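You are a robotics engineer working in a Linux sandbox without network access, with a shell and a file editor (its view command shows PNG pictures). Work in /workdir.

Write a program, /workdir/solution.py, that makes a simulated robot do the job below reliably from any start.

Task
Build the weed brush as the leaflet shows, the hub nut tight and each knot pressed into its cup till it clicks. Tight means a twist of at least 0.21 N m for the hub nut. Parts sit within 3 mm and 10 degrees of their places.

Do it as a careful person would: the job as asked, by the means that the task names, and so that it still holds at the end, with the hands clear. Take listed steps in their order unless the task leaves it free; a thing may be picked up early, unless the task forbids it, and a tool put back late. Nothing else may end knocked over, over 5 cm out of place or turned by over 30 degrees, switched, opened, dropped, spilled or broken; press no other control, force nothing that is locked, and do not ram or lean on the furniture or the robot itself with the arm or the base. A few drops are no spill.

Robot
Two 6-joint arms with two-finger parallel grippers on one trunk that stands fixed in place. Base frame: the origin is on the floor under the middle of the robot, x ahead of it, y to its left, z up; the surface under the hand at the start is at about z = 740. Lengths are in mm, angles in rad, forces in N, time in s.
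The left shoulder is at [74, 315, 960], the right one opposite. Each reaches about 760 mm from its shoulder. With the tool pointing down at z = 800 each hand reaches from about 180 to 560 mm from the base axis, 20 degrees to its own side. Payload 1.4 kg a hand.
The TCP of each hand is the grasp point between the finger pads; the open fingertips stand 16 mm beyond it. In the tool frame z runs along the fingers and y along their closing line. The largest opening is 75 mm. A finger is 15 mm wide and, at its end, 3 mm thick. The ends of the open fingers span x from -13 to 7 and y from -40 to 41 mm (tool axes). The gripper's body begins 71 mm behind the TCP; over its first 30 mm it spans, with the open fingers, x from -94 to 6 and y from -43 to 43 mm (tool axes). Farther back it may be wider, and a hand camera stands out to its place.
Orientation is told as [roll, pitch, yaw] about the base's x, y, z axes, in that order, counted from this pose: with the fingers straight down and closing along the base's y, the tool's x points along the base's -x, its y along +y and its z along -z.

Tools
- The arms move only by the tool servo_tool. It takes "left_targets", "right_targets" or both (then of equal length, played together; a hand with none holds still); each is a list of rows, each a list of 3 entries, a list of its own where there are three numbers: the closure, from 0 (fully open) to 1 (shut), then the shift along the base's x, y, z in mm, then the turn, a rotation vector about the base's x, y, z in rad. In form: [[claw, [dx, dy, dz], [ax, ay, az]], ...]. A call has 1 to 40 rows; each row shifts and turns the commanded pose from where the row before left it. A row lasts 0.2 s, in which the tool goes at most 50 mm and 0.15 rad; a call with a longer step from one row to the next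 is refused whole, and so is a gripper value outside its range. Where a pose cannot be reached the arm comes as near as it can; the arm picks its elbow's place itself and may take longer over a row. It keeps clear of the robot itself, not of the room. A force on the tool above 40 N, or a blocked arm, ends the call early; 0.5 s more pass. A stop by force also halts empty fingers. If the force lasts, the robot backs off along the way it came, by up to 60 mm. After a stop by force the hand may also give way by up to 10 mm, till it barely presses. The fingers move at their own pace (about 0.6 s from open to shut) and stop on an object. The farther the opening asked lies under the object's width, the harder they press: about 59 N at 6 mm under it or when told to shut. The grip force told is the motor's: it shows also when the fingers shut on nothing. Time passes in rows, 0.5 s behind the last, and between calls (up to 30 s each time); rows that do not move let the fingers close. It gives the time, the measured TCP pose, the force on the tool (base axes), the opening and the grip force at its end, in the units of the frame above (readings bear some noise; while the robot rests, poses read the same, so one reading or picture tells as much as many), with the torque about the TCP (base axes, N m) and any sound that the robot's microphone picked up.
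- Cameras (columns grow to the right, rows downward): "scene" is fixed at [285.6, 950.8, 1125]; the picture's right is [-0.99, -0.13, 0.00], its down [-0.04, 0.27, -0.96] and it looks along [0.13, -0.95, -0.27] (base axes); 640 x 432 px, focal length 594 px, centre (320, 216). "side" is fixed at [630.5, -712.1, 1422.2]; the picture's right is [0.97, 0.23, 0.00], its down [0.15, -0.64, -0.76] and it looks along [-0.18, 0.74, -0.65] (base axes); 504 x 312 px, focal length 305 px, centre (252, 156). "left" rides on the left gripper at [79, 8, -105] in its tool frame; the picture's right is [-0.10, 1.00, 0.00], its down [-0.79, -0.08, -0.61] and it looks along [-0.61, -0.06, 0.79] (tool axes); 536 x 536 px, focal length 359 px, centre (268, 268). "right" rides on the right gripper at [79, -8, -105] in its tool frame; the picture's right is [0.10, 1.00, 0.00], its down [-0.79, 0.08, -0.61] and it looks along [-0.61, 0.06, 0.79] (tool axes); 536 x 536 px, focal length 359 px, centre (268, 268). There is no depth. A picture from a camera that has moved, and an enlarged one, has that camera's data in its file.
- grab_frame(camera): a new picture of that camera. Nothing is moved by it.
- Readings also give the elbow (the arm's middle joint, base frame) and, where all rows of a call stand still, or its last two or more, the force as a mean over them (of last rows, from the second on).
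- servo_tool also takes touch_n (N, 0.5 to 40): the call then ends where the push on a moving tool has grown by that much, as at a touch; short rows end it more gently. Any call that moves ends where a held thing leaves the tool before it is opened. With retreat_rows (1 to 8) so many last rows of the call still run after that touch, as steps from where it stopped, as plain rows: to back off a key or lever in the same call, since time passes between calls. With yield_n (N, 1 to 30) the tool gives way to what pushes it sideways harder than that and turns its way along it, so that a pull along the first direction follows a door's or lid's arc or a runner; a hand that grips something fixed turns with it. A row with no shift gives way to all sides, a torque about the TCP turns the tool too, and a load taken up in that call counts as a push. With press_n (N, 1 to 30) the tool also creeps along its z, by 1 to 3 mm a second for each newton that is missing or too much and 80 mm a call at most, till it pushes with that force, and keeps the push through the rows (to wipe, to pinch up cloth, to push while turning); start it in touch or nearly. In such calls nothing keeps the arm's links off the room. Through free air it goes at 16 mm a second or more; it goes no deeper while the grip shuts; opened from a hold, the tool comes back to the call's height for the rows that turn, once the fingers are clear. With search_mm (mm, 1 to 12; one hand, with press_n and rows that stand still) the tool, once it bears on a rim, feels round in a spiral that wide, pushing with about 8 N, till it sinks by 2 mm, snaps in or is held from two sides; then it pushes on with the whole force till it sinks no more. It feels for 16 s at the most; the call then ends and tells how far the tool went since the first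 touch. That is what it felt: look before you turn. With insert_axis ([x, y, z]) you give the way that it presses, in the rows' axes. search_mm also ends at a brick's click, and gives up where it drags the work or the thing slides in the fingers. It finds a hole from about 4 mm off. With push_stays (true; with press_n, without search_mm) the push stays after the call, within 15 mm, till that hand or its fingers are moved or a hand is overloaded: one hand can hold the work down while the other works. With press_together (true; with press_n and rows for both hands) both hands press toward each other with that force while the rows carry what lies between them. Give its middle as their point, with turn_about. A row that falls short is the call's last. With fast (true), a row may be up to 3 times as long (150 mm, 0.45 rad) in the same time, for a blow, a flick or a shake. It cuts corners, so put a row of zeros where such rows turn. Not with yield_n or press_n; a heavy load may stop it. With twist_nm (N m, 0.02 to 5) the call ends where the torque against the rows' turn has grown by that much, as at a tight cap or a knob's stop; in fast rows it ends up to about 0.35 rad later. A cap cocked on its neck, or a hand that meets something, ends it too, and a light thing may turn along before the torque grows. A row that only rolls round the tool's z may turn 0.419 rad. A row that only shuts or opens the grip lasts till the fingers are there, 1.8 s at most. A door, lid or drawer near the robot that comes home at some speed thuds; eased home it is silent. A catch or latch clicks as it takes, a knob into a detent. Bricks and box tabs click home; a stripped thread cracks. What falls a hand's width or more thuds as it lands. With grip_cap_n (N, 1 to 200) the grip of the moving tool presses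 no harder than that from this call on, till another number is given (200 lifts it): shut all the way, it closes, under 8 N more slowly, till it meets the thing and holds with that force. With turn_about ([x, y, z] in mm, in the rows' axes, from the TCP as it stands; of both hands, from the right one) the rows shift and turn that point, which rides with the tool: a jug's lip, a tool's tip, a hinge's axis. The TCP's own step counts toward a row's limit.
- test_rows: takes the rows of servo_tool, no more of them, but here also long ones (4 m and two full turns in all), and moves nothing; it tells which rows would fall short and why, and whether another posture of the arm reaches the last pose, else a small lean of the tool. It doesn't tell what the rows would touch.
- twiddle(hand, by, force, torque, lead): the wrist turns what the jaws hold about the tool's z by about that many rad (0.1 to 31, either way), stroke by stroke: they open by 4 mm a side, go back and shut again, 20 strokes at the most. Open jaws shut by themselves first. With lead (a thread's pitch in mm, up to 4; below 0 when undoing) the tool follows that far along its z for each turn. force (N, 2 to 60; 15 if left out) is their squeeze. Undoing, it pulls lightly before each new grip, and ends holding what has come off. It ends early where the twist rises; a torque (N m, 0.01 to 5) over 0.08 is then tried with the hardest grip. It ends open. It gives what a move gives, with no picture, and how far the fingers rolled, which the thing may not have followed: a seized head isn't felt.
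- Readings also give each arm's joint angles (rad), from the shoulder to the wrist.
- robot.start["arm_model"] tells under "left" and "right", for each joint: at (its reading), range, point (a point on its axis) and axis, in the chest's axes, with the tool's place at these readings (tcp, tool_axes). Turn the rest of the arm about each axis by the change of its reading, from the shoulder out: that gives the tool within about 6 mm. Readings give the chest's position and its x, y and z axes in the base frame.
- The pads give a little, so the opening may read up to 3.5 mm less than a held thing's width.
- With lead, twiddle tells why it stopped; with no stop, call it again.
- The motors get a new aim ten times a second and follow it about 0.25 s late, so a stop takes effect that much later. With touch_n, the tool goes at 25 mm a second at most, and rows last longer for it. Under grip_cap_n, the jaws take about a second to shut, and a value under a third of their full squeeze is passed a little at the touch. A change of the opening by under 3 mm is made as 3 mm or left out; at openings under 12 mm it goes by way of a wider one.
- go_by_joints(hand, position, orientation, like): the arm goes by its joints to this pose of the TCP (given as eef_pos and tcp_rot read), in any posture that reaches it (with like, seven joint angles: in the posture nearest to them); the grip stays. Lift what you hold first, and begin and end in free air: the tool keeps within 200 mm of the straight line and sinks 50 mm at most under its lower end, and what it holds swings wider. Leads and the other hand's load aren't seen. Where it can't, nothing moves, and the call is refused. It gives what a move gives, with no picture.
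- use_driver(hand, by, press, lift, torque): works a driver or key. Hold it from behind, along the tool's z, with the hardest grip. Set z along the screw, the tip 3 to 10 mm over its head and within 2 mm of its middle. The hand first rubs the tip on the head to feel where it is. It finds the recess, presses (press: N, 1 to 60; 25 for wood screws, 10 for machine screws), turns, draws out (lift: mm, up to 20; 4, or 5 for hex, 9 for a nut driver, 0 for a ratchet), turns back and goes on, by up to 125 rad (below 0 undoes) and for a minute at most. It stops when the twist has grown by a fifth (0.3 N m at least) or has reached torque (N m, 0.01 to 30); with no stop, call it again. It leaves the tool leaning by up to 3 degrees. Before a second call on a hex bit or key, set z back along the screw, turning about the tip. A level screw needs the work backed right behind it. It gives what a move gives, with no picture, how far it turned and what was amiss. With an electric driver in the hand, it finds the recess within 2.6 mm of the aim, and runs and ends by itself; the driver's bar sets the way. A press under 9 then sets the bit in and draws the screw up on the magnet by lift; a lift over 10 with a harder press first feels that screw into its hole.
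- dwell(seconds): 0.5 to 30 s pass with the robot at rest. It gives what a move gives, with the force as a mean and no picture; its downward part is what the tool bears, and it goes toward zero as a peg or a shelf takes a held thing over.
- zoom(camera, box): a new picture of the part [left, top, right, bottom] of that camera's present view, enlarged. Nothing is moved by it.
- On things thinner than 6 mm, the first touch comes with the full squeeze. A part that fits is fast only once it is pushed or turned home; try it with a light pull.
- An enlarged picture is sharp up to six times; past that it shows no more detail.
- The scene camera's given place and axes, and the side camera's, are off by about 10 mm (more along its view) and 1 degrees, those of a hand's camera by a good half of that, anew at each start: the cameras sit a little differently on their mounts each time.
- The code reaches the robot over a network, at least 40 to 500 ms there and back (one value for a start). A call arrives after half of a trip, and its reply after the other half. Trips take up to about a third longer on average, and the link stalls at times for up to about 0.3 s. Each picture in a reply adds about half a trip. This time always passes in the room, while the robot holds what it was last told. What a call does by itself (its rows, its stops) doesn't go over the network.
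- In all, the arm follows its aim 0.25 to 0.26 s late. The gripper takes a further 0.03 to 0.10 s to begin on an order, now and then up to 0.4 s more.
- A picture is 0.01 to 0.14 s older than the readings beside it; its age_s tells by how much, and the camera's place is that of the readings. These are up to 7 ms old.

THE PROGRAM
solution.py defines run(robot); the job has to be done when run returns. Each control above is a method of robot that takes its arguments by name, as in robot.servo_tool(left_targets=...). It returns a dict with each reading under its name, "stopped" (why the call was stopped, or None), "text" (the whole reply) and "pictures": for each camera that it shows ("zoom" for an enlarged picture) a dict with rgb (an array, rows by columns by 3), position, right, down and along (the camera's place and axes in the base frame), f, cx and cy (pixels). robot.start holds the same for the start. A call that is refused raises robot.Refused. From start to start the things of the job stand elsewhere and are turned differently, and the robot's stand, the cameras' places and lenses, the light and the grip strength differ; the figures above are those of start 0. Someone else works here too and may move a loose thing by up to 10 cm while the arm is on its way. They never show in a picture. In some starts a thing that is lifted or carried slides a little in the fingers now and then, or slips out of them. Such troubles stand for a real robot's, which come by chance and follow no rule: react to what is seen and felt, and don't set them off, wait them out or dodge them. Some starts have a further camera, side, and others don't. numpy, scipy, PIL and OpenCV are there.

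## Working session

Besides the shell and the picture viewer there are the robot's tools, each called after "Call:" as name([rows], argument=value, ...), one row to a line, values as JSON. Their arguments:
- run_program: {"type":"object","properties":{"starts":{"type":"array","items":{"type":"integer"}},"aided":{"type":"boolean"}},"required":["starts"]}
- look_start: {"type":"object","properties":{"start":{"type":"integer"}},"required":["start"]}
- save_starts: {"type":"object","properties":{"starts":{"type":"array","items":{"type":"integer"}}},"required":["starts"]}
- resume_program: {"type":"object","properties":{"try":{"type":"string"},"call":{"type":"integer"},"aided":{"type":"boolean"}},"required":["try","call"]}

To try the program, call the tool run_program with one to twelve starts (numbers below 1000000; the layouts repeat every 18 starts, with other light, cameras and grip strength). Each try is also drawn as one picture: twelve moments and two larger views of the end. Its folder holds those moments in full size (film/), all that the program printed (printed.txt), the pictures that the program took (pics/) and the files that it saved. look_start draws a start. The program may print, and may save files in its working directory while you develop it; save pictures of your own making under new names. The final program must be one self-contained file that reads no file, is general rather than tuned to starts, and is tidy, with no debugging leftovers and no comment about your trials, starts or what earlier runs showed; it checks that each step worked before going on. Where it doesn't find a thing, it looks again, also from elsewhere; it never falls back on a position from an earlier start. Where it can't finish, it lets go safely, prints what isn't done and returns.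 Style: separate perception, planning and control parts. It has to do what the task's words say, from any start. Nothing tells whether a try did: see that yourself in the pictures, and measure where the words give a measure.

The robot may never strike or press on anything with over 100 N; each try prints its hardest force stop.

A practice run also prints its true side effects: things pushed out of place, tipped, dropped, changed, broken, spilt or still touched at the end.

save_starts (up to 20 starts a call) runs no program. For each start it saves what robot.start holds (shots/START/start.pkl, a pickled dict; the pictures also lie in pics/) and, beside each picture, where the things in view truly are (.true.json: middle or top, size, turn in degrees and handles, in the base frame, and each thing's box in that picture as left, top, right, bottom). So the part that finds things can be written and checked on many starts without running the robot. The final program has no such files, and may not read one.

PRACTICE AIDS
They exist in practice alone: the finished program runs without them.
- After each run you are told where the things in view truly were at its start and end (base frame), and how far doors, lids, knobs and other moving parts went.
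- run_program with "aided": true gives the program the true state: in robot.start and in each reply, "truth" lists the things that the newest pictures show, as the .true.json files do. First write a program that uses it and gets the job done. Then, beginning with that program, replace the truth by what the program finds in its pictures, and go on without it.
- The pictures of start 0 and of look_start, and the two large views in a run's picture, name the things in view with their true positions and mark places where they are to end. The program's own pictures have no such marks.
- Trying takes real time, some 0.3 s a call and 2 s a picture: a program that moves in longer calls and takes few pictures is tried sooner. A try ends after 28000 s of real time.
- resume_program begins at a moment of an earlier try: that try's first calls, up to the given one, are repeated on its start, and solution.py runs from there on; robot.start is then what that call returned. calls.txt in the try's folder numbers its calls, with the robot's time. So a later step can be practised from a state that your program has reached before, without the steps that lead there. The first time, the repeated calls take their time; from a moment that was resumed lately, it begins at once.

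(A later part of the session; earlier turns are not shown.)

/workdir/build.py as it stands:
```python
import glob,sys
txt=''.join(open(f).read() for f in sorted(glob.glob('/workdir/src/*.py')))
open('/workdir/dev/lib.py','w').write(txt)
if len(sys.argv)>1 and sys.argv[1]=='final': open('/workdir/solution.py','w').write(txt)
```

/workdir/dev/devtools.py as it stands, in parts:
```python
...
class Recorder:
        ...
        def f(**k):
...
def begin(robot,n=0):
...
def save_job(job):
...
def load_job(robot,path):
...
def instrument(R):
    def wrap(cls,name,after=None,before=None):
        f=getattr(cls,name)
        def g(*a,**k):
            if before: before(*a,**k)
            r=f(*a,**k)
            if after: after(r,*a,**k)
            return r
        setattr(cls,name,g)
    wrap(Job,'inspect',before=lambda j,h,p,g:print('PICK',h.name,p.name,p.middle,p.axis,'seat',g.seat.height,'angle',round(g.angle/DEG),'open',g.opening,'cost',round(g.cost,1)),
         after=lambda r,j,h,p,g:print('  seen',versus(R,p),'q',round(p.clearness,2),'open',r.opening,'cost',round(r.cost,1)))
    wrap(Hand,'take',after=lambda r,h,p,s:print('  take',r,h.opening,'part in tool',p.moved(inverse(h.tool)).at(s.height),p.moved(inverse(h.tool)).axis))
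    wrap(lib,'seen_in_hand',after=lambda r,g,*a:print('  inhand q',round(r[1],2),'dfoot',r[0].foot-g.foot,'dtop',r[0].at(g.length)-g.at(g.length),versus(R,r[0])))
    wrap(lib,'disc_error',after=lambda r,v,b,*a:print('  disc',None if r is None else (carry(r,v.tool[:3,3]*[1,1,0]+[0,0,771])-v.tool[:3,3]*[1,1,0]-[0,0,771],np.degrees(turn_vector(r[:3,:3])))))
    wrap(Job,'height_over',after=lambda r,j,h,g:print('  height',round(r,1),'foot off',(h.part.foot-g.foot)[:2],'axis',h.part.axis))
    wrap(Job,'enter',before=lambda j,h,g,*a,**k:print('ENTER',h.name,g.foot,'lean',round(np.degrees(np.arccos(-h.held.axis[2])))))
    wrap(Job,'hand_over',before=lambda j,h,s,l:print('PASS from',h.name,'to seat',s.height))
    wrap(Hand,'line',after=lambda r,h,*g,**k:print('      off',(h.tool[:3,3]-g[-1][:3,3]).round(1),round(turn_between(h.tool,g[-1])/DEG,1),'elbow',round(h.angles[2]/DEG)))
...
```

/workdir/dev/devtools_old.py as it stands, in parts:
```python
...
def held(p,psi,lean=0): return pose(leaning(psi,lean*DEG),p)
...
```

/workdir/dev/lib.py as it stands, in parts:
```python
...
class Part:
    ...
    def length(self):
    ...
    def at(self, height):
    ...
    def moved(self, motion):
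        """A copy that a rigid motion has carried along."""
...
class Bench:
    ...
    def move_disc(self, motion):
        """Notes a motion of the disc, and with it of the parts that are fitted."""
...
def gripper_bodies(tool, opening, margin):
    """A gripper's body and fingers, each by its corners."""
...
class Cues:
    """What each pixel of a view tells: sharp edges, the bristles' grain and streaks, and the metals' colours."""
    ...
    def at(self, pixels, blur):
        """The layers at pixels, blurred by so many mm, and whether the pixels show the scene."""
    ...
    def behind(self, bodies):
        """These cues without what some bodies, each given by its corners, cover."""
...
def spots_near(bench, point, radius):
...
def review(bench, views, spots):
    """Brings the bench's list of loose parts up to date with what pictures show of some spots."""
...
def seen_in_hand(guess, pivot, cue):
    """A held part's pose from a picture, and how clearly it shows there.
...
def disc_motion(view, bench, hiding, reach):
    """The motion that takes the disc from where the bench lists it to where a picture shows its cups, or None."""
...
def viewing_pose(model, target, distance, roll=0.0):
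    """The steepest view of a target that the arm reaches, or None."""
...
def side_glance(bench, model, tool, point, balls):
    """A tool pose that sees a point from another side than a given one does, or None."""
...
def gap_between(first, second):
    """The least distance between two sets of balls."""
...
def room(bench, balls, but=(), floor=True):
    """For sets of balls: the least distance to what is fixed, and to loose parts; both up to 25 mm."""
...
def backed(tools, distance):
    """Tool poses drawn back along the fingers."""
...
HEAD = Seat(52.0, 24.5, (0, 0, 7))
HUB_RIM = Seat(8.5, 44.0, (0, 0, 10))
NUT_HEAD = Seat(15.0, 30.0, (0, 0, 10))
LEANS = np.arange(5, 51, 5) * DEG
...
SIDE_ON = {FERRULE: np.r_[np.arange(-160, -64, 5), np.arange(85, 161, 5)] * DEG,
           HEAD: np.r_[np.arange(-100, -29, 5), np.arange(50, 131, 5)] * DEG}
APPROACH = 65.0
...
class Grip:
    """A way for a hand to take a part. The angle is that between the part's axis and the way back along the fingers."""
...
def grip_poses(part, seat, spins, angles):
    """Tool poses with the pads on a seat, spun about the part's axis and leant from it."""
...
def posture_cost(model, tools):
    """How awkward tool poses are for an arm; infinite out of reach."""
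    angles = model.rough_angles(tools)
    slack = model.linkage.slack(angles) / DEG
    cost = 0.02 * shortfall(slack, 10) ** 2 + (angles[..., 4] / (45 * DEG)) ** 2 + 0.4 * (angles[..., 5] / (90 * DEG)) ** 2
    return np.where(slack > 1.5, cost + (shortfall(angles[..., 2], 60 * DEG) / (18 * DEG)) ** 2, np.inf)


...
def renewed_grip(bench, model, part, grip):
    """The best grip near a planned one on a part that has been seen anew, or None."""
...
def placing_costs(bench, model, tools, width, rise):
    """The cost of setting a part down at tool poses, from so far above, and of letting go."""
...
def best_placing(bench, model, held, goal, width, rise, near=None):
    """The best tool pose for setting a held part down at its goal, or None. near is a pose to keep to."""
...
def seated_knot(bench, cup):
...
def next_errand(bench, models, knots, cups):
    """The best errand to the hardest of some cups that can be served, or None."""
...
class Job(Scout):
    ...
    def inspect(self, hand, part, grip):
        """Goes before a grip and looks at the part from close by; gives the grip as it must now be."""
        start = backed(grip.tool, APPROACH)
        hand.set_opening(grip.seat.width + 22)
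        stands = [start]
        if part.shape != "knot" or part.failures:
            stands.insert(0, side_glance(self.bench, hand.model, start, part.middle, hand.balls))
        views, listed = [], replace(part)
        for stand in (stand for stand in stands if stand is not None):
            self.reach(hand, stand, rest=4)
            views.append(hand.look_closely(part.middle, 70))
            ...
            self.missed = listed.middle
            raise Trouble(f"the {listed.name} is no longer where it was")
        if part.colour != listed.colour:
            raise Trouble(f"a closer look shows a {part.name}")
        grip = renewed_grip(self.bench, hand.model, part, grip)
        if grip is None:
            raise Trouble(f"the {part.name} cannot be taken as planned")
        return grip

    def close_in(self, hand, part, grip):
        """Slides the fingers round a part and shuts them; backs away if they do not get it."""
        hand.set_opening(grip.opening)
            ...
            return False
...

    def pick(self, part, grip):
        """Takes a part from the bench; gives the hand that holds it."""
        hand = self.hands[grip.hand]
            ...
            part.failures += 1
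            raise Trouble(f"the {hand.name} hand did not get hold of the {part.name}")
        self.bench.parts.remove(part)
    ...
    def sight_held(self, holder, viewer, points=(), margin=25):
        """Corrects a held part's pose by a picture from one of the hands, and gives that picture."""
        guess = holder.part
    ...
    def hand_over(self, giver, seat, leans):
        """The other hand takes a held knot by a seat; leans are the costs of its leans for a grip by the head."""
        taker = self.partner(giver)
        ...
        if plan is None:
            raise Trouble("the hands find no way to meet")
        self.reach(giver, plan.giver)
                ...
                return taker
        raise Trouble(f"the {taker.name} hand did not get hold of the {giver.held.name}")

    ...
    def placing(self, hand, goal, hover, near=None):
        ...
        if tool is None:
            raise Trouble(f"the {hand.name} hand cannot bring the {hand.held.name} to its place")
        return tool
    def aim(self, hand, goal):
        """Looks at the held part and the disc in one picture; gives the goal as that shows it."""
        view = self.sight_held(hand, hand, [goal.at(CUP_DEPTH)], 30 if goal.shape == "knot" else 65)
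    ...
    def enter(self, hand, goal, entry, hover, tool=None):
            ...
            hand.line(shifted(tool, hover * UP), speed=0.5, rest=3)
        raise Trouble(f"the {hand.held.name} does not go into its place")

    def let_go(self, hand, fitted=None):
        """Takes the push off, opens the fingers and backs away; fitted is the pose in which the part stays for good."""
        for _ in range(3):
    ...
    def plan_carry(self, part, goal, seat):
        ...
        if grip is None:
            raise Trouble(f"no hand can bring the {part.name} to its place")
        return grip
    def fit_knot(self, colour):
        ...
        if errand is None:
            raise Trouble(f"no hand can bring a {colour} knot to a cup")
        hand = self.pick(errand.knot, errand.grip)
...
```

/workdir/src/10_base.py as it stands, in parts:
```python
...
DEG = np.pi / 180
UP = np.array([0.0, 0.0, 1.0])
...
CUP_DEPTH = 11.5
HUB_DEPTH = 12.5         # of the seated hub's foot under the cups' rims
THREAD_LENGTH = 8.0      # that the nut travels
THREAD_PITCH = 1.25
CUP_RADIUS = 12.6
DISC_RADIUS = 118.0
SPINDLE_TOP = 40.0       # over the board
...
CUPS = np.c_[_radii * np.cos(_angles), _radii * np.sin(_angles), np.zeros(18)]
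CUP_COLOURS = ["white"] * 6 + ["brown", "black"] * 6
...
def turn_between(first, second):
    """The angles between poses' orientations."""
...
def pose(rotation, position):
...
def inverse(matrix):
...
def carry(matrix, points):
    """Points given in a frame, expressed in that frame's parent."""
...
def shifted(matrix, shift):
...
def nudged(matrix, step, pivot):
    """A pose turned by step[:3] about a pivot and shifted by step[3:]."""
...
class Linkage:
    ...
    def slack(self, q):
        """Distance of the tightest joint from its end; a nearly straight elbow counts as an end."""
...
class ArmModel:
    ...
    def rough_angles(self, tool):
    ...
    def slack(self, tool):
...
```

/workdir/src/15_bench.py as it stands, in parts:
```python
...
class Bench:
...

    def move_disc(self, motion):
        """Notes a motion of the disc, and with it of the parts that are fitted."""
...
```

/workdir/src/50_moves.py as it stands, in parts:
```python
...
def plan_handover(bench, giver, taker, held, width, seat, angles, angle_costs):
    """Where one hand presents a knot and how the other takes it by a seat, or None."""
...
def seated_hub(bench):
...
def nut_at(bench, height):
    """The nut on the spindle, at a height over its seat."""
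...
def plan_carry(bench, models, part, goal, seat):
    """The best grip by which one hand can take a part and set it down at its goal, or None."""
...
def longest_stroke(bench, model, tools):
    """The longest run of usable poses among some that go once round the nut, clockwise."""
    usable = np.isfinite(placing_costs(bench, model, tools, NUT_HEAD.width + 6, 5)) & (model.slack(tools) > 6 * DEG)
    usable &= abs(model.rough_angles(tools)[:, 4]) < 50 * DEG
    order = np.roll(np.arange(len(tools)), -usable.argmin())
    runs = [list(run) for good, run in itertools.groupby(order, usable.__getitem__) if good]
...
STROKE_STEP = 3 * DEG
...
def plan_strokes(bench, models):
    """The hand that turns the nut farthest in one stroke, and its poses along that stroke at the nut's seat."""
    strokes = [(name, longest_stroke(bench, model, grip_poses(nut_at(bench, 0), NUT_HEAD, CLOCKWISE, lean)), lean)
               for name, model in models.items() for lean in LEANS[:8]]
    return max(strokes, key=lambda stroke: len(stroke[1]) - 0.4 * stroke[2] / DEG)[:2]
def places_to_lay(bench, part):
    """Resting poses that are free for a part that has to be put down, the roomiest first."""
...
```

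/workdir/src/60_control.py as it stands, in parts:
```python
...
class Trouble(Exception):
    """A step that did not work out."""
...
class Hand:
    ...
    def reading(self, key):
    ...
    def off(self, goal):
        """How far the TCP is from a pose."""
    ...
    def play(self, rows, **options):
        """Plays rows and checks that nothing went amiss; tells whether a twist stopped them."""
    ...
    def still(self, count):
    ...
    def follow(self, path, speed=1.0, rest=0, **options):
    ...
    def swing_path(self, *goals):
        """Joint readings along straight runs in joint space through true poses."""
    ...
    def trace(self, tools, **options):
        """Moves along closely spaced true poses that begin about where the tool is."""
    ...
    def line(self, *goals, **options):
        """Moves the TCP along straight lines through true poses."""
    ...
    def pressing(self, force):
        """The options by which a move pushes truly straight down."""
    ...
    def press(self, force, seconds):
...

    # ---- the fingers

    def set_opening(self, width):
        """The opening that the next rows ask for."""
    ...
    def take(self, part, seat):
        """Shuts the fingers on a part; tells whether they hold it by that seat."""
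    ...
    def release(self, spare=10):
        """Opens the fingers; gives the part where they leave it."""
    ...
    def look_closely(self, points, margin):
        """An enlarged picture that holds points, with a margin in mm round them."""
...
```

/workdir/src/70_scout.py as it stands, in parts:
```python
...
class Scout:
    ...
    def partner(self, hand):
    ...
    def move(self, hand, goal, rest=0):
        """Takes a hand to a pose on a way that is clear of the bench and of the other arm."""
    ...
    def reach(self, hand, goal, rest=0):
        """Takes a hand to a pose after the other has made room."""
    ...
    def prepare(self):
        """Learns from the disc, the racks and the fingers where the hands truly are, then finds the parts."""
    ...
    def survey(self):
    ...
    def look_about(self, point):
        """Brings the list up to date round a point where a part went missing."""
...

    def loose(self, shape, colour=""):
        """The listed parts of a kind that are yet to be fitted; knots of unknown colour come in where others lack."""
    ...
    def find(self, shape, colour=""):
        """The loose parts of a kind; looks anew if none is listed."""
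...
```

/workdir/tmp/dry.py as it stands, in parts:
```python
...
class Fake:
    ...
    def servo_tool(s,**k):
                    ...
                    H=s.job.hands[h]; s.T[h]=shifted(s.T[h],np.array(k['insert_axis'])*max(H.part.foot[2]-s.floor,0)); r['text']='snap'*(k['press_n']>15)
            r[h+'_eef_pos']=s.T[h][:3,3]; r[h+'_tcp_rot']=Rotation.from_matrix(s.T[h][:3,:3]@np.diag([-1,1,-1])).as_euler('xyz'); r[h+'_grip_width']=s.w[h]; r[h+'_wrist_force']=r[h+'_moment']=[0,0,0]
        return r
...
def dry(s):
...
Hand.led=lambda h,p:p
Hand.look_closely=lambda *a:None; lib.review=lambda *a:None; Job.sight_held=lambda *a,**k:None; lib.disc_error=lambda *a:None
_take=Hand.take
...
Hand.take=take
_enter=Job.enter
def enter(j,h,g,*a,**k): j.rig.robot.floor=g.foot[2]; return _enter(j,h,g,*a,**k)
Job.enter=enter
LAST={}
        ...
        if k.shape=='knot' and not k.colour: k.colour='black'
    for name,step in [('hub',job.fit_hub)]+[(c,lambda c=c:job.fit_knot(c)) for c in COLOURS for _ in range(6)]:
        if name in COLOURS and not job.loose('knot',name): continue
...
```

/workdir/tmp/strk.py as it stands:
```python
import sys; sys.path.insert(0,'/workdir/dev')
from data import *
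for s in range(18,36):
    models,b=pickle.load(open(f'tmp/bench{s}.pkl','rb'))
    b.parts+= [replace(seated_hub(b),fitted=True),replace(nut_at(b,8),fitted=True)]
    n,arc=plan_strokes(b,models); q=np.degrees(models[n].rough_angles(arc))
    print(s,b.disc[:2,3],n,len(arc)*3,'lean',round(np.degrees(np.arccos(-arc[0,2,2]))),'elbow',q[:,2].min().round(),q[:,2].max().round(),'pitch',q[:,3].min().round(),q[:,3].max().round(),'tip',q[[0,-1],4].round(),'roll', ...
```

```bash
cd /workdir; python3 - <<'E'
p='src/50_moves.py'; s=open(p).read()
s=s.replace('''    usable = np.isfinite(placing_costs(bench, model, tools, NUT_HEAD.width + 6, 5)) & (model.slack(tools) > 6 * DEG)
    usable &= abs(model.rough_angles(tools)[:, 4]) < 50 * DEG
''','''    angles = model.rough_angles(tools)
    usable = np.isfinite(placing_costs(bench, model, tools, NUT_HEAD.width + 6, 5)) & (model.slack(tools) > 6 * DEG)
    usable &= (angles[:, 2] > 45 * DEG) & (abs(angles[:, 4]) < 50 * DEG)
''').replace("for lean in LEANS[:8]]","for lean in LEANS[:9]]")
open(p,'w').write(s)

p='src/10_base.py'; s=open(p).read()
s=s.replace('''THREAD_PITCH = 1.25
''','''THREAD_PITCH = 1.25
NUT_DEPTH = 7.5          # that the nut slides down the spindle before it meets the thread
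''')
open(p,'w').write(s)

p='src/70_scout.py'; s=open(p).read()
s=s.replace('''    def loose(self, shape''','''    def check_disc(self, hand):
        """Looks at the disc from above and notes how it now lies."""
        middle = self.bench.disc[:3, 3]
        for roll in (0, 40, -40):
            tool = viewing_pose(hand.model, middle, 260, roll * DEG)
            if tool is not None:
                self.reach(hand, tool, rest=4)
                motion = disc_motion(hand.look_closely(middle, 125), self.bench, [], 20)
                if motion is not None:
                    self.bench.move_disc(motion)
                    return
        raise Trouble("the disc's cups are not to be seen")

    def loose(self, shape''')
open(p,'w').write(s)
E
cat > src/80_job.py <<'E'


# ======================================================================================
# The job: picking up, handing over and setting down
# ======================================================================================

class Handler(Scout):
    """Moves parts from the bench to their places, and tidies up after a mishap."""

    def __init__(self, robot):
        super().__init__(robot)
        self.missed = []         # where parts went missing

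    def inspect(self, hand, part, grip):
        """Goes before a grip and looks at the part from close by; gives the grip as it must now be."""
        start = backed(grip.tool, APPROACH)
        hand.set_opening(grip.seat.width + 22)
        stands = [start]
        if part.shape != "knot" or part.failures:
            stands.insert(0, side_glance(self.bench, hand.model, start, part.middle, hand.balls))
        views, listed = [], replace(part)
        for stand in (stand for stand in stands if stand is not None):
            self.reach(hand, stand, rest=4)
            views.append(hand.look_closely(part.middle, 70))
        review(self.bench, views, spots_near(self.bench, listed.middle, 45))
        if part not in self.bench.parts:
            self.missed.append(listed.middle)
            raise Trouble(f"the {listed.name} is no longer where it was")
        if part.colour != listed.colour:
            raise Trouble(f"a closer look shows a {part.name}")
        grip = renewed_grip(self.bench, hand.model, part, grip)
        if grip is None:
            raise Trouble(f"the {part.name} cannot be taken as planned")
        return grip

    def close_in(self, hand, part, grip):
        """Slides the fingers round a part and shuts them; backs away if they do not get it."""
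        hand.set_opening(grip.opening)
        hand.line(backed(grip.tool, 45), backed(grip.tool, 28), speed=0.5)
        hand.line(backed(grip.tool, 18), speed=0.25)
        hand.line(grip.tool, speed=0.25)
        if hand.off(grip.tool) > 2:
            hand.line(grip.tool)
        if hand.off(grip.tool) > 4 or not hand.take(part, grip.seat):
            hand.grip(grip.opening)
            hand.line(backed(grip.tool, APPROACH), speed=0.6)
            return False
        return True

    def pick(self, part, grip):
        """Takes a part from the bench; gives the hand that holds it."""
        hand = self.hands[grip.hand]
        try:
            if not self.close_in(hand, part, self.inspect(hand, part, grip)):
                raise Trouble(f"the {hand.name} hand did not get hold of the {part.name}")
        finally:
            part.failures += not hand.held
        self.bench.parts.remove(part)
        hand.line(shifted(hand.tool, 17 * UP), speed=0.4)
        return hand

    def sight_held(self, holder, viewer, points=(), margin=25):
        """Corrects a held part's pose by a picture from one of the hands, and gives that picture."""
        guess = holder.part
        view = viewer.look_closely([guess.foot, guess.at(guess.length), *points], margin)
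        cue = Cues(view, guess.middle)
        if viewer is not holder:
            cue = cue.behind(gripper_bodies(holder.tool, holder.opening, 2))
        fit, clearness = seen_in_hand(guess, holder.seat.height, cue)
        if clearness > 0.3:
            holder.held = fit.moved(inverse(holder.tool))
        return view

    def hand_over(self, giver, seat, leans):
        """The other hand takes a held knot by a seat; leans are the costs of its leans for a grip by the head."""
        taker = self.partner(giver)
        angles = LEANS if seat is HEAD else SIDE_ON[seat][::4]
        costs = leans if seat is HEAD else abs(np.cos(angles))
        plan = plan_handover(self.bench, giver.model, taker.model, giver.held, giver.opening, seat, angles, costs)
        if plan is None:
            raise Trouble("the hands find no way to meet")
        self.reach(giver, plan.giver)
        taker.set_opening(plan.grip.opening)
        self.move(taker, backed(plan.grip.tool, APPROACH), rest=4)
        for _ in range(2):
            self.sight_held(giver, taker)
            tools = grip_poses(giver.part, seat, np.arange(360) * DEG, plan.grip.angle)
            if self.close_in(taker, giver.part, replace(plan.grip, tool=tools[turn_between(tools, plan.grip.tool).argmin()])):
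                giver.release(12)
                giver.line(backed(giver.tool, APPROACH))
                return taker
        raise Trouble(f"the {taker.name} hand did not get hold of the {giver.held.name}")

    def placing(self, hand, goal, hover, near=None):
        tool = best_placing(self.bench, hand.model, hand.held, goal, hand.opening, hover, near)
        if tool is None:
            raise Trouble(f"the {hand.name} hand cannot bring the {hand.held.name} to its place")
        return tool

    def aim(self, hand, goal):
        """Looks at the held part and the disc in one picture; gives the goal as that shows it."""
        view = self.sight_held(hand, hand, [goal.at(CUP_DEPTH)], 30 if goal.shape == "knot" else 65)
        motion = disc_motion(view, self.bench, [hand.part], 4.5)
        if motion is None:
            return goal
        self.bench.move_disc(motion)
        return goal.moved(motion)

    def height_over(self, hand, goal):
        return hand.part.foot[2] - goal.foot[2]

    def enter(self, hand, goal, depth, hover, drive_home):
        """Lowers the held part into its place, which it enters at a depth over its goal, and drives it home."""
        self.reach(hand, shifted(self.placing(hand, goal, hover), hover * UP), rest=4)
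        for twist in (0, 0, 0, 4, -4, 8, -8):
            goal = self.aim(hand, goal)
            twisted = goal.moved(nudged(np.eye(4), np.r_[twist * DEG * UP, 0, 0, 0], goal.foot))
            tool = self.placing(hand, twisted, hover, hand.tool)
            if turn_between(tool, hand.tool) > 9 * DEG:
                self.move(hand, shifted(tool, hover * UP), rest=4)
                continue
            hand.line(shifted(tool, (hover - 8) * UP), speed=0.3)
            hand.line(shifted(tool, (hover - 14) * UP), speed=0.2)
            hand.press(3, 1.6)
            if self.height_over(hand, goal) > depth - 3.5:
                hand.play(hand.still(5), search_mm=5, **hand.pressing(8))
            if self.height_over(hand, goal) < depth - 3.5 and drive_home(hand, goal):
                self.let_go(hand, goal)
                return
            hand.unload()
            overhang = self.height_over(hand, goal) - depth
            if abs(overhang) < 8:
                hand.held = hand.held.moved(pose(np.eye(3), -overhang * hand.held.axis))
            hand.line(shifted(hand.tool, (hover - self.height_over(hand, goal)) * UP), speed=0.5, rest=3)
        raise Trouble(f"the {hand.held.name} does not go into its place")

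    def let_go(self, hand, fitted=None):
        """Takes the push off, opens the fingers and backs away; fitted is the pose in which the part stays for good."""
        hand.unload()
        part = hand.release()
        self.bench.parts.append(part if fitted is None else replace(part, foot=fitted.foot, axis=fitted.axis, fitted=True))
        hand.line(backed(hand.tool, 28), speed=0.5)

    # ---- after a mishap

    def lay_down(self, hand):
        """Puts a held part on a free spot of the board."""
        hand.held = replace(hand.held, corner=None, failures=hand.held.failures + 1)
        for place in places_to_lay(self.bench, hand.held):
            tool = best_placing(self.bench, hand.model, hand.held, place.moved(pose(np.eye(3), 2 * UP)), hand.opening, 35)
            if tool is not None:
                self.reach(hand, shifted(tool, 35 * UP))
                hand.line(shifted(tool, 14 * UP), speed=0.4)
                hand.press(2, 2.0)
                self.let_go(hand)
                return
        raise Trouble(f"there is no free spot for the {hand.held.name}")

    def draw_back(self, hand):
        """Takes a hand out of a tight place: a held part straight up, empty fingers along their length."""
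        if hand.held and hand.held.fitted:
            hand.release()
        if min(*room(self.bench, hand.limb), gap_between(hand.limb, self.partner(hand).limb)) < 12:
            if not hand.held:
                hand.grip(max(hand.opening, hand.seat.width + 10 if hand.lost else 0))
            away = shifted(hand.tool, 25 * UP) if hand.held else backed(hand.tool, 45)
            if hand.model.slack(away) > 0:
                hand.line(away, speed=0.5)

    def tidy_up(self):
        """Gets both hands empty and clear, and looks for the parts that went missing."""
        hands = sorted(self.hands.values(), key=lambda hand: hand.held is not None)
        if hands[0].held:
            hands[0].release()
        for hand in hands:
            self.draw_back(hand)
            if hand.lost and not hand.lost.fitted:
                self.missed.append(hand.lost.middle)
            hand.lost = None
        if hands[1].held:
            self.lay_down(hands[1])
        while self.missed:
            self.look_about(self.missed.pop())


# ======================================================================================
# The job: the steps of the leaflet
# ======================================================================================

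FULL_THREAD = 2 * np.pi * THREAD_LENGTH / THREAD_PITCH
TIGHT = 0.21             # N m


class Job(Handler):
    def __init__(self, robot):
        super().__init__(robot)
        self.free_cups = list(range(len(CUPS)))
        self.nut_turn = 0.0

    def carry_to(self, goal, seat, depth, hover):
        """Takes the hub or the nut to the spindle."""
        def is_down(hand, place):
            hand.press(5, 1.2)
            return self.height_over(hand, place) < 3.5

        part = self.find(goal.shape)[0]
        grip = plan_carry(self.bench, self.models, part, goal, seat)
        if grip is None:
            raise Trouble(f"no hand can bring the {part.name} to its place")
        self.enter(self.pick(part, grip), goal, depth, hover, is_down)

    def fit_hub(self):
        self.carry_to(seated_hub(self.bench), HUB_RIM, HUB_DEPTH, 47)

    def set_nut(self):
        self.carry_to(nut_at(self.bench, THREAD_LENGTH), NUT_HEAD, NUT_DEPTH, 27)

    def regrip_nut(self, hand, stroke):
        """Takes the nut anew at the beginning of a stroke; gives the stroke at the nut's present height."""
        height = np.clip(THREAD_LENGTH * (1 - self.nut_turn / FULL_THREAD), 0, THREAD_LENGTH)
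        nut, = self.bench.listed("nut")
        nut.foot = nut_at(self.bench, height).foot
        stroke = shifted(stroke, height * UP)
        if hand.held:
            hand.release(16)
            hand.trace(stroke[max(turn_between(stroke, hand.tool).argmin(), 1)::-1])
            taken = hand.take(nut, NUT_HEAD)
        else:
            hand.set_opening(NUT_HEAD.width + 16)
            self.reach(hand, backed(stroke[0], APPROACH))
            taken = self.close_in(hand, nut, Grip(hand.name, NUT_HEAD, 0, stroke[0], NUT_HEAD.width + 16, 0))
        if not taken:
            raise Trouble("the fingers miss the nut")
        return stroke

    def turn_nut(self, hand, stroke, sense):
        """One stroke, clockwise for a sense of 1; tells whether the twist cut it short."""
        stroke = self.regrip_nut(hand, stroke[::sense])
        if sense > 0 and self.nut_turn < 2 * np.pi:
            stroke = shifted(stroke, (hand.tool[2, 3] - stroke[0, 2, 3] - 5) * UP)
        stopped = hand.trace(stroke, twist_nm=0.15 if sense > 0 else 0.6)
        self.nut_turn += sense * STROKE_STEP * turn_between(stroke, hand.tool).argmin()
        return stopped

    def pull_tight(self, hand, stroke):
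        """Turns the seated nut on by small steps till the twist is ample or grows no more; gives that twist."""
        twists = [0.0, 0.0]
        for tool in self.regrip_nut(hand, stroke)[1:10]:
            hand.follow(hand.swing_path(nudged(hand.tool, np.r_[-STROKE_STEP * UP, 0, 0, 0], hand.part.foot)), rest=4)
            twists.append(hand.reading("moment")[2])
            if twists[-1] > TIGHT + 0.15 or TIGHT < twists[-1] < twists[-3] + 0.04:
                break
        return max(twists)

    def tighten_nut(self):
        name, stroke = plan_strokes(self.bench, self.models)
        hand, jams = self.hands[name], 0
        if len(stroke) < 12:
            raise Trouble("no hand can turn the nut")
        while self.nut_turn < 1.6 * FULL_THREAD:
            if not self.turn_nut(hand, stroke, 1):
                jams = 0
            elif self.nut_turn < 0.7 * FULL_THREAD:
                jams += 1
            elif self.pull_tight(hand, stroke) > TIGHT + 0.04:
                hand.release(16)
                hand.line(backed(hand.tool, 45), speed=0.5)
                return
            if jams > 2:
                break
        for _ in range(int(min(self.nut_turn, FULL_THREAD) / (STROKE_STEP * len(stroke))) + 2 if jams else 0):
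            self.turn_nut(hand, stroke, -1)
        self.nut_turn = 0.0
        raise Trouble("the nut runs askew" if jams else "the nut does not take the thread")

    def fit_knot(self, colour):
        def clicks(hand, _):
            for force in (18, 24, 30):
                if self.rig.clicks == heard:
                    hand.press(force, 2.0)
            if self.rig.clicks > heard:
                self.free_cups.remove(errand.cup)
            return self.rig.clicks > heard

        cups = [cup for cup in self.free_cups if CUP_COLOURS[cup] == colour]
        errand = next_errand(self.bench, self.models, self.find("knot", colour), cups)
        if errand is None:
            raise Trouble(f"no hand can bring a {colour} knot to a cup")
        holder, heard = self.pick(errand.knot, errand.grip), self.rig.clicks
        for seat in errand.passes:
            holder = self.hand_over(holder, seat, errand.leans)
        self.enter(holder, seated_knot(self.bench, errand.cup), CUP_DEPTH, 29, clicks)

    def steps(self):
        """What is to be done, in the leaflet's order."""
        return [("put the drive hub on", self.fit_hub), ("put the hub nut on", self.set_nut),
                ("tighten the hub nut", self.tighten_nut),
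                ("look at the disc", lambda: self.check_disc(self.hands["left"]))] + [
            (f"press in {colour} knot {number}", functools.partial(self.fit_knot, colour))
            for colour in COLOURS for number in range(1, 7)]

    def persist(self, step):
        """Tries a step till it works, tidying up and looking anew in between; tells whether it did."""
        for attempt in range(9):
            try:
                self.tidy_up()
                if attempt % 3 == 2:
                    self.survey()
                step()
                return True
            except Trouble as trouble:
                print(f"Trouble: {trouble}.")
        return False

    def leave(self):
        """Puts down what is held and takes the hands away."""
        self.missed.clear()
        for action in (self.tidy_up, *(functools.partial(self.send_home, hand) for hand in self.hands.values())):
            try:
                action()
            except Trouble as trouble:
                print(f"Trouble: {trouble}.")


def run(robot):
    job = Job(robot)
    try:
        job.prepare()
    except Trouble as trouble:
        print(f"Nothing is done: {trouble}.")
        return
    steps = job.steps()
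    while steps and job.persist(steps[0][1]):
        del steps[0]
    job.leave()
    print("Not done: " + ", ".join(name for name, _ in steps) + "." if steps else "The weed brush is built.")
E
python3 - <<'E'
p='/workdir/src/60_control.py'; s=open(p).read()
s=s.replace('''    # ---- the fingers
''','''    def unload(self):
        """Takes a push off."""
        for _ in range(3):
            self.press(1, 1.6)
            if self.reading("wrist_force")[2] < 4:
                break

    # ---- the fingers
''')
open(p,'w').write(s)
p='/workdir/dev/devtools.py'; s=open(p).read()
s=s.replace("wrap(Job,","wrap(Handler,")
i=s.index("    wrap(lib,'disc_error'"); j=s.index("\n",i)
s=s[:i]+"    wrap(lib,'disc_motion',after=lambda r,v,b,*a:print('  disc',None if r is None else (carry(r,b.disc[:3,3])[:2].round(1),round(np.degrees(np.arctan2((r@b.disc)[1,0],(r@b.disc)[0,0])),2)),[(t['centre'],t.get('yaw')) for t in R.truth or [] if 'disc' in t['name']]))"+s[j:]
s+='''
def go_on(job,R,first=0,last=99):
    "runs the job's steps, saving after each"
    steps=job.steps()
    for k in range(first,min(last,len(steps))):
        print('=====',k,steps[k][0]); ok=job.persist(steps[k][1]); job.step=k+1
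        if not ok: print('GAVE UP'); break
        save_job(job)
    job.leave(); print('END t=',R.t,'free',job.free_cups)
def start_number(): return int(os.getcwd().split('start')[-1].split('/')[0])
'''
open(p,'w').write(s)
p='/workdir/tmp/dry.py'; s=open(p).read()
s=s.replace("Job.sight_held=","Handler.sight_held=").replace("lib.disc_error","lib.disc_motion").replace("_enter=Job.enter","_enter=Handler.enter").replace("Job.enter=","Handler.enter=")
s=s.replace("[('hub',job.fit_hub)]","[('hub',job.fit_hub),('nut',job.set_nut),('tight',job.tighten_nut)]")
s=s.replace("r[h+'_wrist_force']=r[h+'_moment']=[0,0,0]","r[h+'_wrist_force']=[0,0,0]; r[h+'_moment']=[0,0,.4]\n        if k.get('twist_nm') and s.job.nut_turn>37: r['stopped']='torque'")
open(p,'w').write(s)
E
python3 build.py; ./py tmp/strk.py | cut -c1-70; ./py tmp/dry.py 18; cat runs/022_start18/solution.py
```

```text
18 [506.21  30.49] left 162 lean 20 elbow 46.0 68.0 pitch 37.0 65.0 ti
19 [505.98  29.92] left 225 lean 10 elbow 46.0 46.0 pitch 56.0 70.0 ti
20 [456.44 -19.52] right 228 lean 5 elbow 45.0 64.0 pitch 64.0 66.0 ti
21 [505.19  30.45] left 147 lean 30 elbow 45.0 80.0 pitch 25.0 65.0 ti
22 [456.24 -19.39] right 231 lean 5 elbow 48.0 67.0 pitch 61.0 63.0 ti
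23 [456.44 -19.83] left 225 lean 10 elbow 53.0 53.0 pitch 53.0 67.0 ti
24 [456.87  31.44] left 228 lean 5 elbow 52.0 69.0 pitch 60.0 62.0 tip
25 [506.57  29.93] left 156 lean 20 elbow 46.0 67.0 pitch 38.0 65.0 ti
26 [456.04  30.32] left 231 lean 5 elbow 47.0 65.0 pitch 64.0 66.0 tip
27 [506.22  30.1 ] left 153 lean 20 elbow 46.0 67.0 pitch 39.0 65.0 ti
28 [555.97  30.4 ] left 120 lean 40 elbow 46.0 82.0 pitch 10.0 50.0 ti
29 [456.02  30.41] right 228 lean 10 elbow 50.0 50.0 pitch 55.0 68.0 t
30 [506.23  30.04] left 147 lean 25 elbow 45.0 73.0 pitch 33.0 65.0 ti
31 [506.47  30.11] left 153 lean 25 elbow 45.0 75.0 pitch 30.0 66.0 ti
32 [456.31  29.57] left 228 lean 5 elbow 54.0 70.0 pitch 59.0 60.0 tip
33 [456.49  30.35] left 228 lean 5 elbow 51.0 68.0 pitch 62.0 63.0 tip
34 [548.9  -45.44] right 135 lean 30 elbow 46.0 77.0 pitch 21.0 57.0 t
35 [456.09 -20.92] right 231 lean 5 elbow 58.0 73.0 pitch 54.0 55.0 ti
18 sim 1120 calls 478 cpu 34 left [] []
import sys; sys.path.insert(0,'/workdir/dev')
from devtools import *
def run(robot):
    s=int(os.getcwd().split('start')[-1]); job,R=job_from_survey(robot,s); instrument(R)
    try:
        for step in (job.fit_hub,)+(lambda:job.fit_knot('white'),)*6:
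            step(); save_job(job)
    except Exception: traceback.print_exc(file=sys.stdout)
```

```bash
cd /workdir; python3 - <<'E'
p='src/80_job.py'; s=open(p).read()
s=s.replace('''                self.let_go(hand, goal)
                return
''','''                hand.held.fitted = True
                self.bench.parts.append(replace(hand.held, foot=goal.foot, axis=goal.axis))
                self.let_go(hand)
                return
''')
s=s.replace('''    def let_go(self, hand, fitted=None):
        """Takes the push off, opens the fingers and backs away; fitted is the pose in which the part stays for good."""
        hand.unload()
        part = hand.release()
        self.bench.parts.append(part if fitted is None else replace(part, foot=fitted.foot, axis=fitted.axis, fitted=True))
''','''    def let_go(self, hand):
        """Takes the push off, opens the fingers and backs away."""
        hand.unload()
        part = hand.release()
        if not part.fitted:
            self.bench.parts.append(part)
''')
s=s.replace('''        self.free_cups = list(range(len(CUPS)))
''','')
s=s.replace('''        part = self.find(goal.shape)[0]
''','''        if any(part.fitted for part in self.bench.listed(goal.shape)):
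            return
        part = self.find(goal.shape)[0]
''')
s=s.replace('''    def fit_knot(self, colour):''','''    def fit_knot(self, colour, number):
        """Brings the count of pressed-in knots of a colour up to a number."""''')
s=s.replace('''            if self.rig.clicks > heard:
                self.free_cups.remove(errand.cup)
''','')
s=s.replace('''        cups = [cup for cup in self.free_cups if CUP_COLOURS[cup] == colour]
''','''        cups = self.bench.free_cups(colour)
        if CUP_COLOURS.count(colour) - len(cups) >= number:
            return
''')
s=s.replace("functools.partial(self.fit_knot, colour))","functools.partial(self.fit_knot, colour, number))")
open(p,'w').write(s)
p='src/15_bench.py'; s=open(p).read()
s=s.replace('''    def move_disc(self''','''    def free_cups(self, colour):
        feet = [knot.foot for knot in self.listed("knot") if knot.fitted]
        return [cup for cup, place in enumerate(carry(self.disc, CUPS))
                if CUP_COLOURS[cup] == colour and all(np.linalg.norm(foot - place) > 25 for foot in feet)]

    def move_disc(self''')
open(p,'w').write(s)
p='dev/devtools.py'; s=open(p).read()
s=s.replace("'free',job.free_cups)","'free',[job.bench.free_cups(c) for c in COLOURS])")
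s+='''
class Enough(Exception): pass
def limit_troubles(n):
    "ends the try after n troubles"
    count=[0]; f=Trouble.__init__
    def init(self,*a):
        f(self,*a); count[0]+=1; print('!!!',*a,[x.name for x in traceback.extract_stack()[-9:-1] if x.name!='g'])
        if count[0]>n: raise Enough()
    Trouble.__init__=init
def whole(robot,last=99,troubles=8,resume=None):
    try:
        if resume: job,R=load_job(robot,resume)
        else: R=begin(robot); job=Job(R)
        instrument(R); limit_troubles(troubles)
        if not resume: job.prepare(); job.step=0; print('FOUND',[(c,len(job.loose('knot',c))) for c in COLOURS],len(job.bench.parts)); save_job(job)
        go_on(job,R,job.step,last)
    except Exception: traceback.print_exc(file=sys.stdout)
'''
open(p,'w').write(s)
p='tmp/dry.py'; s=open(p).read()
s=s.replace("lambda c=c:job.fit_knot(c)) for c in COLOURS for _ in range(6)","lambda c=c,n=n:job.fit_knot(c,n+1)) for c in COLOURS for n in range(6)").replace("job.free_cups","[job.bench.free_cups(c) for c in COLOURS]")
open(p,'w').write(s)
E
python3 build.py; ./py tmp/dry.py 19; cat > solution.py <<'E'
import sys; sys.path.insert(0,'/workdir/dev')
from devtools import *
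def run(robot):
    whole(robot,last=9,troubles=4)
E
```

```text
19 sim 1083 calls 453 cpu 37 left [[], [], []] []
```

Call:
run_program(starts=[36,39,46,52], aided=true)

```text
start 36: the program ran to its end; ended at 1142 s after 450 calls; force stops 1, the hardest at 40 N; side effects: wb white1 on the floor; picture: runs/024_start36/film.png
truly, at the start (base frame, mm): drive hub middle [348.0, 200.0, 756.0], turned -76.0 degrees; hub nut middle [595.0, -333.0, 759.0], turned -157.0 degrees; white knot middle [600.0, 222.0, 758.0], turned -6.0 degrees; white knot middle [470.0, 224.0, 779.0], turned 92.0 degrees; white knot middle [410.0, 337.0, 779.0], turned -90.0 degrees; white knot middle [580.0, -171.0, 758.0], turned 67.0 degrees; white knot middle [410.0, -221.0, 779.0], turned -90.0 degrees; white knot middle [619.0, -129.0, 758.0], turned -7.0 degrees; brown knot middle [552.0, 180.0, 758.0], turned 50.0 degrees; brown knot middle [591.0, 357.0, 758.0], turned -131.0 degrees; brown knot middle [470.0, 337.0, 779.0], turned -90.0 degrees; brown knot middle [470.0, -165.0, 779.0], turned -90.0 degrees; brown knot middle [569.0, -217.0, 758.0], turned 179.0 degrees; brown knot middle [353.0, -330.0, 758.0], turned -70.0 degrees; black knot middle [530.0, 225.0, 779.0], turned -90.0 degrees; black knot middle [530.0, 281.0, 779.0], turned -90.0 degrees
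truly, at the end (base frame, mm): drive hub middle [475.0, 281.0, 782.0], turned 12.0 degrees; hub nut middle [475.0, 279.0, 800.0], turned -26.0 degrees; white knot middle [655.0, 510.0, 750.0], turned 161.0 degrees; white knot middle [437.0, 320.0, 810.0], turned -28.0 degrees; white knot middle [535.0, -39.0, 759.0], turned 64.0 degrees; white knot middle [443.0, 213.0, 774.0], turned -108.0 degrees; white knot middle [676.0, -33.0, 749.0], turned -138.0 degrees; brown knot middle [487.0, 314.0, 758.0], turned -43.0 degrees; brown knot middle [518.0, 489.0, 759.0], turned -129.0 degrees; brown knot middle [397.0, 461.0, 779.0], turned -89.0 degrees; brown knot middle [429.0, -40.0, 779.0], turned -87.0 degrees; brown knot middle [533.0, -82.0, 759.0], turned 63.0 degrees; brown knot middle [325.0, -208.0, 758.0], turned 76.0 degrees; black knot middle [422.0, 390.0, 770.0], turned -131.0 degrees; black knot middle [456.0, 413.0, 780.0], turned -91.0 degrees; black knot middle [515.0, 425.0, 759.0], turned 140.0 degrees

start 39: the program ran to its end; ended at 564 s after 242 calls; force stops 0; side effects: none; picture: runs/024_start39/film.png
truly, at the start (base frame, mm): drive hub middle [433.0, 404.0, 756.0], turned -123.0 degrees; hub nut middle [356.0, -261.0, 759.0], turned 12.0 degrees; white knot middle [410.0, 225.0, 779.0], turned -90.0 degrees; white knot middle [368.0, 267.0, 758.0], turned -163.0 degrees; white knot middle [410.0, 337.0, 779.0], turned -90.0 degrees; white knot middle [586.0, -231.0, 758.0], turned 4.0 degrees; white knot middle [410.0, -221.0, 779.0], turned -90.0 degrees; white knot middle [591.0, -282.0, 758.0], turned -31.0 degrees; brown knot middle [470.0, 197.0, 758.0], turned 77.0 degrees; brown knot middle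 [470.0, 281.0, 779.0], turned -90.0 degrees; brown knot middle [519.0, 371.0, 758.0], turned 59.0 degrees; brown knot middle [449.0, -117.0, 758.0], turned 93.0 degrees; brown knot middle [572.0, -162.0, 758.0], turned 150.0 degrees; brown knot middle [531.0, -351.0, 758.0], turned -173.0 degrees; black knot middle [579.0, 177.0, 758.0], turned 124.0 degrees; black knot middle [530.0, 281.0, 779.0], turned -90.0 degrees
truly, at the end (base frame, mm): drive hub middle [507.0, 31.0, 766.0], turned -152.0 degrees; hub nut middle [486.0, -7.0, 774.0], turned -34.0 degrees; white knot middle [411.0, 225.0, 779.0], turned -90.0 degrees; white knot middle [369.0, 268.0, 758.0], turned -163.0 degrees; white knot middle [411.0, 337.0, 779.0], turned -90.0 degrees; white knot middle [587.0, -231.0, 758.0], turned 4.0 degrees; white knot middle [411.0, -221.0, 779.0], turned -90.0 degrees; white knot middle [592.0, -282.0, 758.0], turned -31.0 degrees; brown knot middle [471.0, 197.0, 758.0], turned 77.0 degrees; brown knot middle [471.0, 281.0, 779.0], turned -90.0 degrees; brown knot middle [520.0, 372.0, 758.0], turned 59.0 degrees; brown knot middle [450.0, -117.0, 758.0], turned 93.0 degrees; brown knot middle [572.0, -161.0, 758.0], turned 150.0 degrees; brown knot middle [532.0, -351.0, 758.0], turned -173.0 degrees; black knot middle [580.0, 178.0, 758.0], turned 124.0 degrees; black knot middle [531.0, 281.0, 779.0], turned -90.0 degrees

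start 46: the program ran to its end; ended at 1090 s after 485 calls; force stops 4, the hardest at 40 N; side effects: wb white4 is still touched; picture: runs/024_start46/film.png
truly, at the start (base frame, mm): drive hub middle [390.0, 204.0, 756.0], turned -95.0 degrees; hub nut middle [518.0, -370.0, 759.0], turned -52.0 degrees; white knot middle [460.0, 225.0, 779.0], turned -90.0 degrees; white knot middle [460.0, 281.0, 779.0], turned -90.0 degrees; white knot middle [460.0, 337.0, 779.0], turned -90.0 degrees; white knot middle [634.0, -256.0, 758.0], turned -99.0 degrees; white knot middle [460.0, -130.0, 758.0], turned -111.0 degrees; white knot middle [392.0, -190.0, 758.0], turned -141.0 degrees; brown knot middle [549.0, 176.0, 758.0], turned 32.0 degrees; brown knot middle [652.0, 218.0, 758.0], turned 58.0 degrees; brown knot middle [520.0, 337.0, 779.0], turned -90.0 degrees; brown knot middle [602.0, -123.0, 758.0], turned 50.0 degrees; brown knot middle [520.0, -221.0, 779.0], turned -90.0 degrees; brown knot middle [384.0, -292.0, 757.0], turned 151.0 degrees; black knot middle [447.0, 183.0, 758.0], turned 62.0 degrees; black knot middle [635.0, 297.0, 758.0], turned 32.0 degrees
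truly, at the end (base frame, mm): drive hub middle [557.0, 30.0, 766.0], turned -104.0 degrees; hub nut middle [558.0, 30.0, 784.0], turned -38.0 degrees; white knot middle [582.0, 258.0, 770.0], turned 80.0 degrees; white knot middle [573.0, 329.0, 770.0], turned -73.0 degrees; white knot middle [483.0, 301.0, 771.0], turned -140.0 degrees; white knot middle [635.0, -256.0, 759.0], turned -96.0 degrees; white knot middle [587.0, 64.0, 821.0], turned -107.0 degrees; white knot middle [427.0, 236.0, 765.0], turned -146.0 degrees; brown knot middle [550.0, 176.0, 759.0], turned 31.0 degrees; brown knot middle [653.0, 218.0, 759.0], turned 57.0 degrees; brown knot middle [521.0, 337.0, 779.0], turned -90.0 degrees; brown knot middle [603.0, -123.0, 759.0], turned 49.0 degrees; brown knot middle [521.0, -221.0, 779.0], turned -90.0 degrees; brown knot middle [383.0, -292.0, 757.0], turned 123.0 degrees; black knot middle [448.0, 183.0, 759.0], turned 61.0 degrees; black knot middle [636.0, 296.0, 759.0], turned 35.0 degrees

start 52: the program ran to its end; ended at 315 s after 164 calls; force stops 0; side effects: none; picture: runs/024_start52/film.png
truly, at the start (base frame, mm): drive hub middle [199.0, 39.0, 754.0], turned -66.0 degrees; hub nut middle [486.0, -192.0, 759.0], turned 45.0 degrees; white knot middle [343.0, 25.0, 779.0], turned -45.0 degrees; white knot middle [303.0, 64.0, 779.0], turned -45.0 degrees; white knot middle [385.0, 67.0, 779.0], turned -22.0 degrees; white knot middle [634.0, -186.0, 758.0], turned -32.0 degrees; white knot middle [658.0, -291.0, 779.0], turned -45.0 degrees; white knot middle [541.0, -313.0, 754.0], turned -67.0 degrees; brown knot middle [480.0, 158.0, 758.0], turned 80.0 degrees; brown knot middle [346.0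, 107.0, 779.0], turned -45.0 degrees; brown knot middle [382.0, 230.0, 758.0], turned 49.0 degrees; brown knot middle [715.0, -99.0, 758.0], turned -121.0 degrees; brown knot middle [585.0, -235.0, 758.0], turned 115.0 degrees; brown knot middle [597.0, -367.0, 755.0], turned -91.0 degrees; black knot middle [428.0, 110.0, 779.0], turned -45.0 degrees; black knot middle [422.0, 208.0, 758.0], turned 118.0 degrees
truly, at the end (base frame, mm): drive hub middle [199.0, 39.0, 754.0], turned -66.0 degrees; hub nut middle [486.0, -192.0, 759.0], turned 45.0 degrees; white knot middle [343.0, 25.0, 779.0], turned -45.0 degrees; white knot middle [303.0, 64.0, 779.0], turned -45.0 degrees; white knot middle [385.0, 67.0, 779.0], turned -22.0 degrees; white knot middle [634.0, -186.0, 758.0], turned -32.0 degrees; white knot middle [658.0, -291.0, 779.0], turned -45.0 degrees; white knot middle [541.0, -313.0, 754.0], turned -67.0 degrees; brown knot middle [480.0, 158.0, 758.0], turned 80.0 degrees; brown knot middle [346.0, 107.0, 779.0], turned -45.0 degrees; brown knot middle [382.0, 230.0, 758.0], turned 49.0 degrees; brown knot middle [715.0, -99.0, 758.0], turned -121.0 degrees; brown knot middle [585.0, -235.0, 758.0], turned 115.0 degrees; brown knot middle [597.0, -367.0, 755.0], turned -91.0 degrees; black knot middle [428.0, 110.0, 779.0], turned -45.0 degrees; black knot middle [422.0, 208.0, 758.0], turned 118.0 degrees
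```

```bash
cd /workdir; for s in 36 39 46 52; do echo == $s; grep -n -E "^(=====|!!!|FOUND|SAVED|END|GAVE|Trace)" runs/024_start$s/out.txt | cut -c1-260; done
```

```text
== 36
78:FOUND [('white', 6), ('brown', 6), ('black', 6)] 20
79:SAVED job_77 t=149.4 cpu=47
80:===== 0 put the drive hub on
117:SAVED job_97 t=229.2 cpu=48
118:===== 1 put the hub nut on
157:SAVED job_118 t=266.9 cpu=50
158:===== 2 tighten the hub nut
254:SAVED job_192 t=523.0 cpu=50
255:===== 3 look at the disc
259:SAVED job_194 t=526.6 cpu=51
260:===== 4 press in white knot 1
368:SAVED job_249 t=691.0 cpu=55
369:===== 5 press in white knot 2
410:!!! the left hand cannot bring the white knot to its place ['run', 'whole', 'go_on', 'persist', 'fit_knot', 'enter', 'placing']
513:!!! the right hand was stopped: stopped in row 8 (right hand): the force on the tool passed its limit at 40 N (the readings are from after the stop); the commanded pose is now the measured one ['go_on', 'persist', 'fit_knot', 'enter', 'clicks', 'press', 'p
664:!!! the right hand cannot bring the white knot to its place ['run', 'whole', 'go_on', 'persist', 'fit_knot', 'enter', 'placing']
681:!!! the white knot is no longer where it was ['run', 'whole', 'go_on', 'persist', 'fit_knot', 'pick', 'inspect']
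705:!!! the left hand did not get hold of the white knot ['_run_code', '<module>', 'run', 'whole', 'go_on', 'persist', 'fit_knot', 'pick']
706:Traceback (most recent call last):
== 39
78:FOUND [('white', 6), ('brown', 6), ('black', 6)] 20
79:SAVED job_77 t=139.9 cpu=49
80:===== 0 put the drive hub on
116:SAVED job_96 t=216.0 cpu=50
117:===== 1 put the hub nut on
257:SAVED job_164 t=437.3 cpu=53
258:===== 2 tighten the hub nut
274:!!! the fingers miss the nut ['<module>', 'run', 'whole', 'go_on', 'persist', 'tighten_nut', 'turn_nut', 'regrip_nut']
288:!!! the fingers miss the nut ['<module>', 'run', 'whole', 'go_on', 'persist', 'tighten_nut', 'turn_nut', 'regrip_nut']
341:!!! the fingers miss the nut ['<module>', 'run', 'whole', 'go_on', 'persist', 'tighten_nut', 'turn_nut', 'regrip_nut']
357:!!! the fingers miss the nut ['<module>', 'run', 'whole', 'go_on', 'persist', 'tighten_nut', 'turn_nut', 'regrip_nut']
373:!!! the fingers miss the nut ['<module>', 'run', 'whole', 'go_on', 'persist', 'tighten_nut', 'turn_nut', 'regrip_nut']
374:Traceback (most recent call last):
== 46
78:FOUND [('white', 6), ('brown', 6), ('black', 6)] 20
79:SAVED job_77 t=140.6 cpu=53
80:===== 0 put the drive hub on
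117:SAVED job_97 t=221.6 cpu=54
118:===== 1 put the hub nut on
157:SAVED job_118 t=257.1 cpu=55
158:===== 2 tighten the hub nut
293:SAVED job_225 t=541.9 cpu=56
294:===== 3 look at the disc
298:SAVED job_227 t=545.2 cpu=56
299:===== 4 press in white knot 1
329:!!! the left hand was stopped: stopped in row 10 (left hand): the force on the tool passed its limit at 40 N (the readings are from after the stop); the commanded pose is now the measured one ['go_on', 'persist', 'fit_knot', 'enter', 'clicks', 'press', 'pl
371:!!! the left hand was stopped: stopped in row 7 (left hand): the force on the tool passed its limit at 40 N (the readings are from after the stop); the commanded pose is now the measured one ['go_on', 'persist', 'fit_knot', 'enter', 'clicks', 'press', 'pla
471:!!! the left hand was stopped: stopped in row 7 (left hand): the force on the tool passed its limit at 40 N (the readings are from after the stop); the commanded pose is now the measured one ['go_on', 'persist', 'fit_knot', 'enter', 'clicks', 'press', 'pla
556:!!! the left hand was stopped: stopped in row 9 (left hand): the force on the tool passed its limit at 40 N (the readings are from after the stop); the commanded pose is now the measured one ['go_on', 'persist', 'fit_knot', 'enter', 'clicks', 'press', 'pla
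742:!!! the white knot does not go into its place ['<module>', 'run', 'whole', 'go_on', 'persist', 'fit_knot', 'enter']
743:Traceback (most recent call last):
== 52
78:FOUND [('white', 6), ('brown', 6), ('black', 6)] 20
79:SAVED job_77 t=137.8 cpu=53
80:===== 0 put the drive hub on
98:!!! the left hand did not get hold of the hub ['<module>', 'run', 'whole', 'go_on', 'persist', 'fit_hub', 'carry_to', 'pick']
117:!!! the left hand did not get hold of the hub ['<module>', 'run', 'whole', 'go_on', 'persist', 'fit_hub', 'carry_to', 'pick']
173:!!! the left hand did not get hold of the hub ['<module>', 'run', 'whole', 'go_on', 'persist', 'fit_hub', 'carry_to', 'pick']
192:!!! the left hand did not get hold of the hub ['<module>', 'run', 'whole', 'go_on', 'persist', 'fit_hub', 'carry_to', 'pick']
211:!!! the left hand did not get hold of the hub ['<module>', 'run', 'whole', 'go_on', 'persist', 'fit_hub', 'carry_to', 'pick']
212:Traceback (most recent call last):
```

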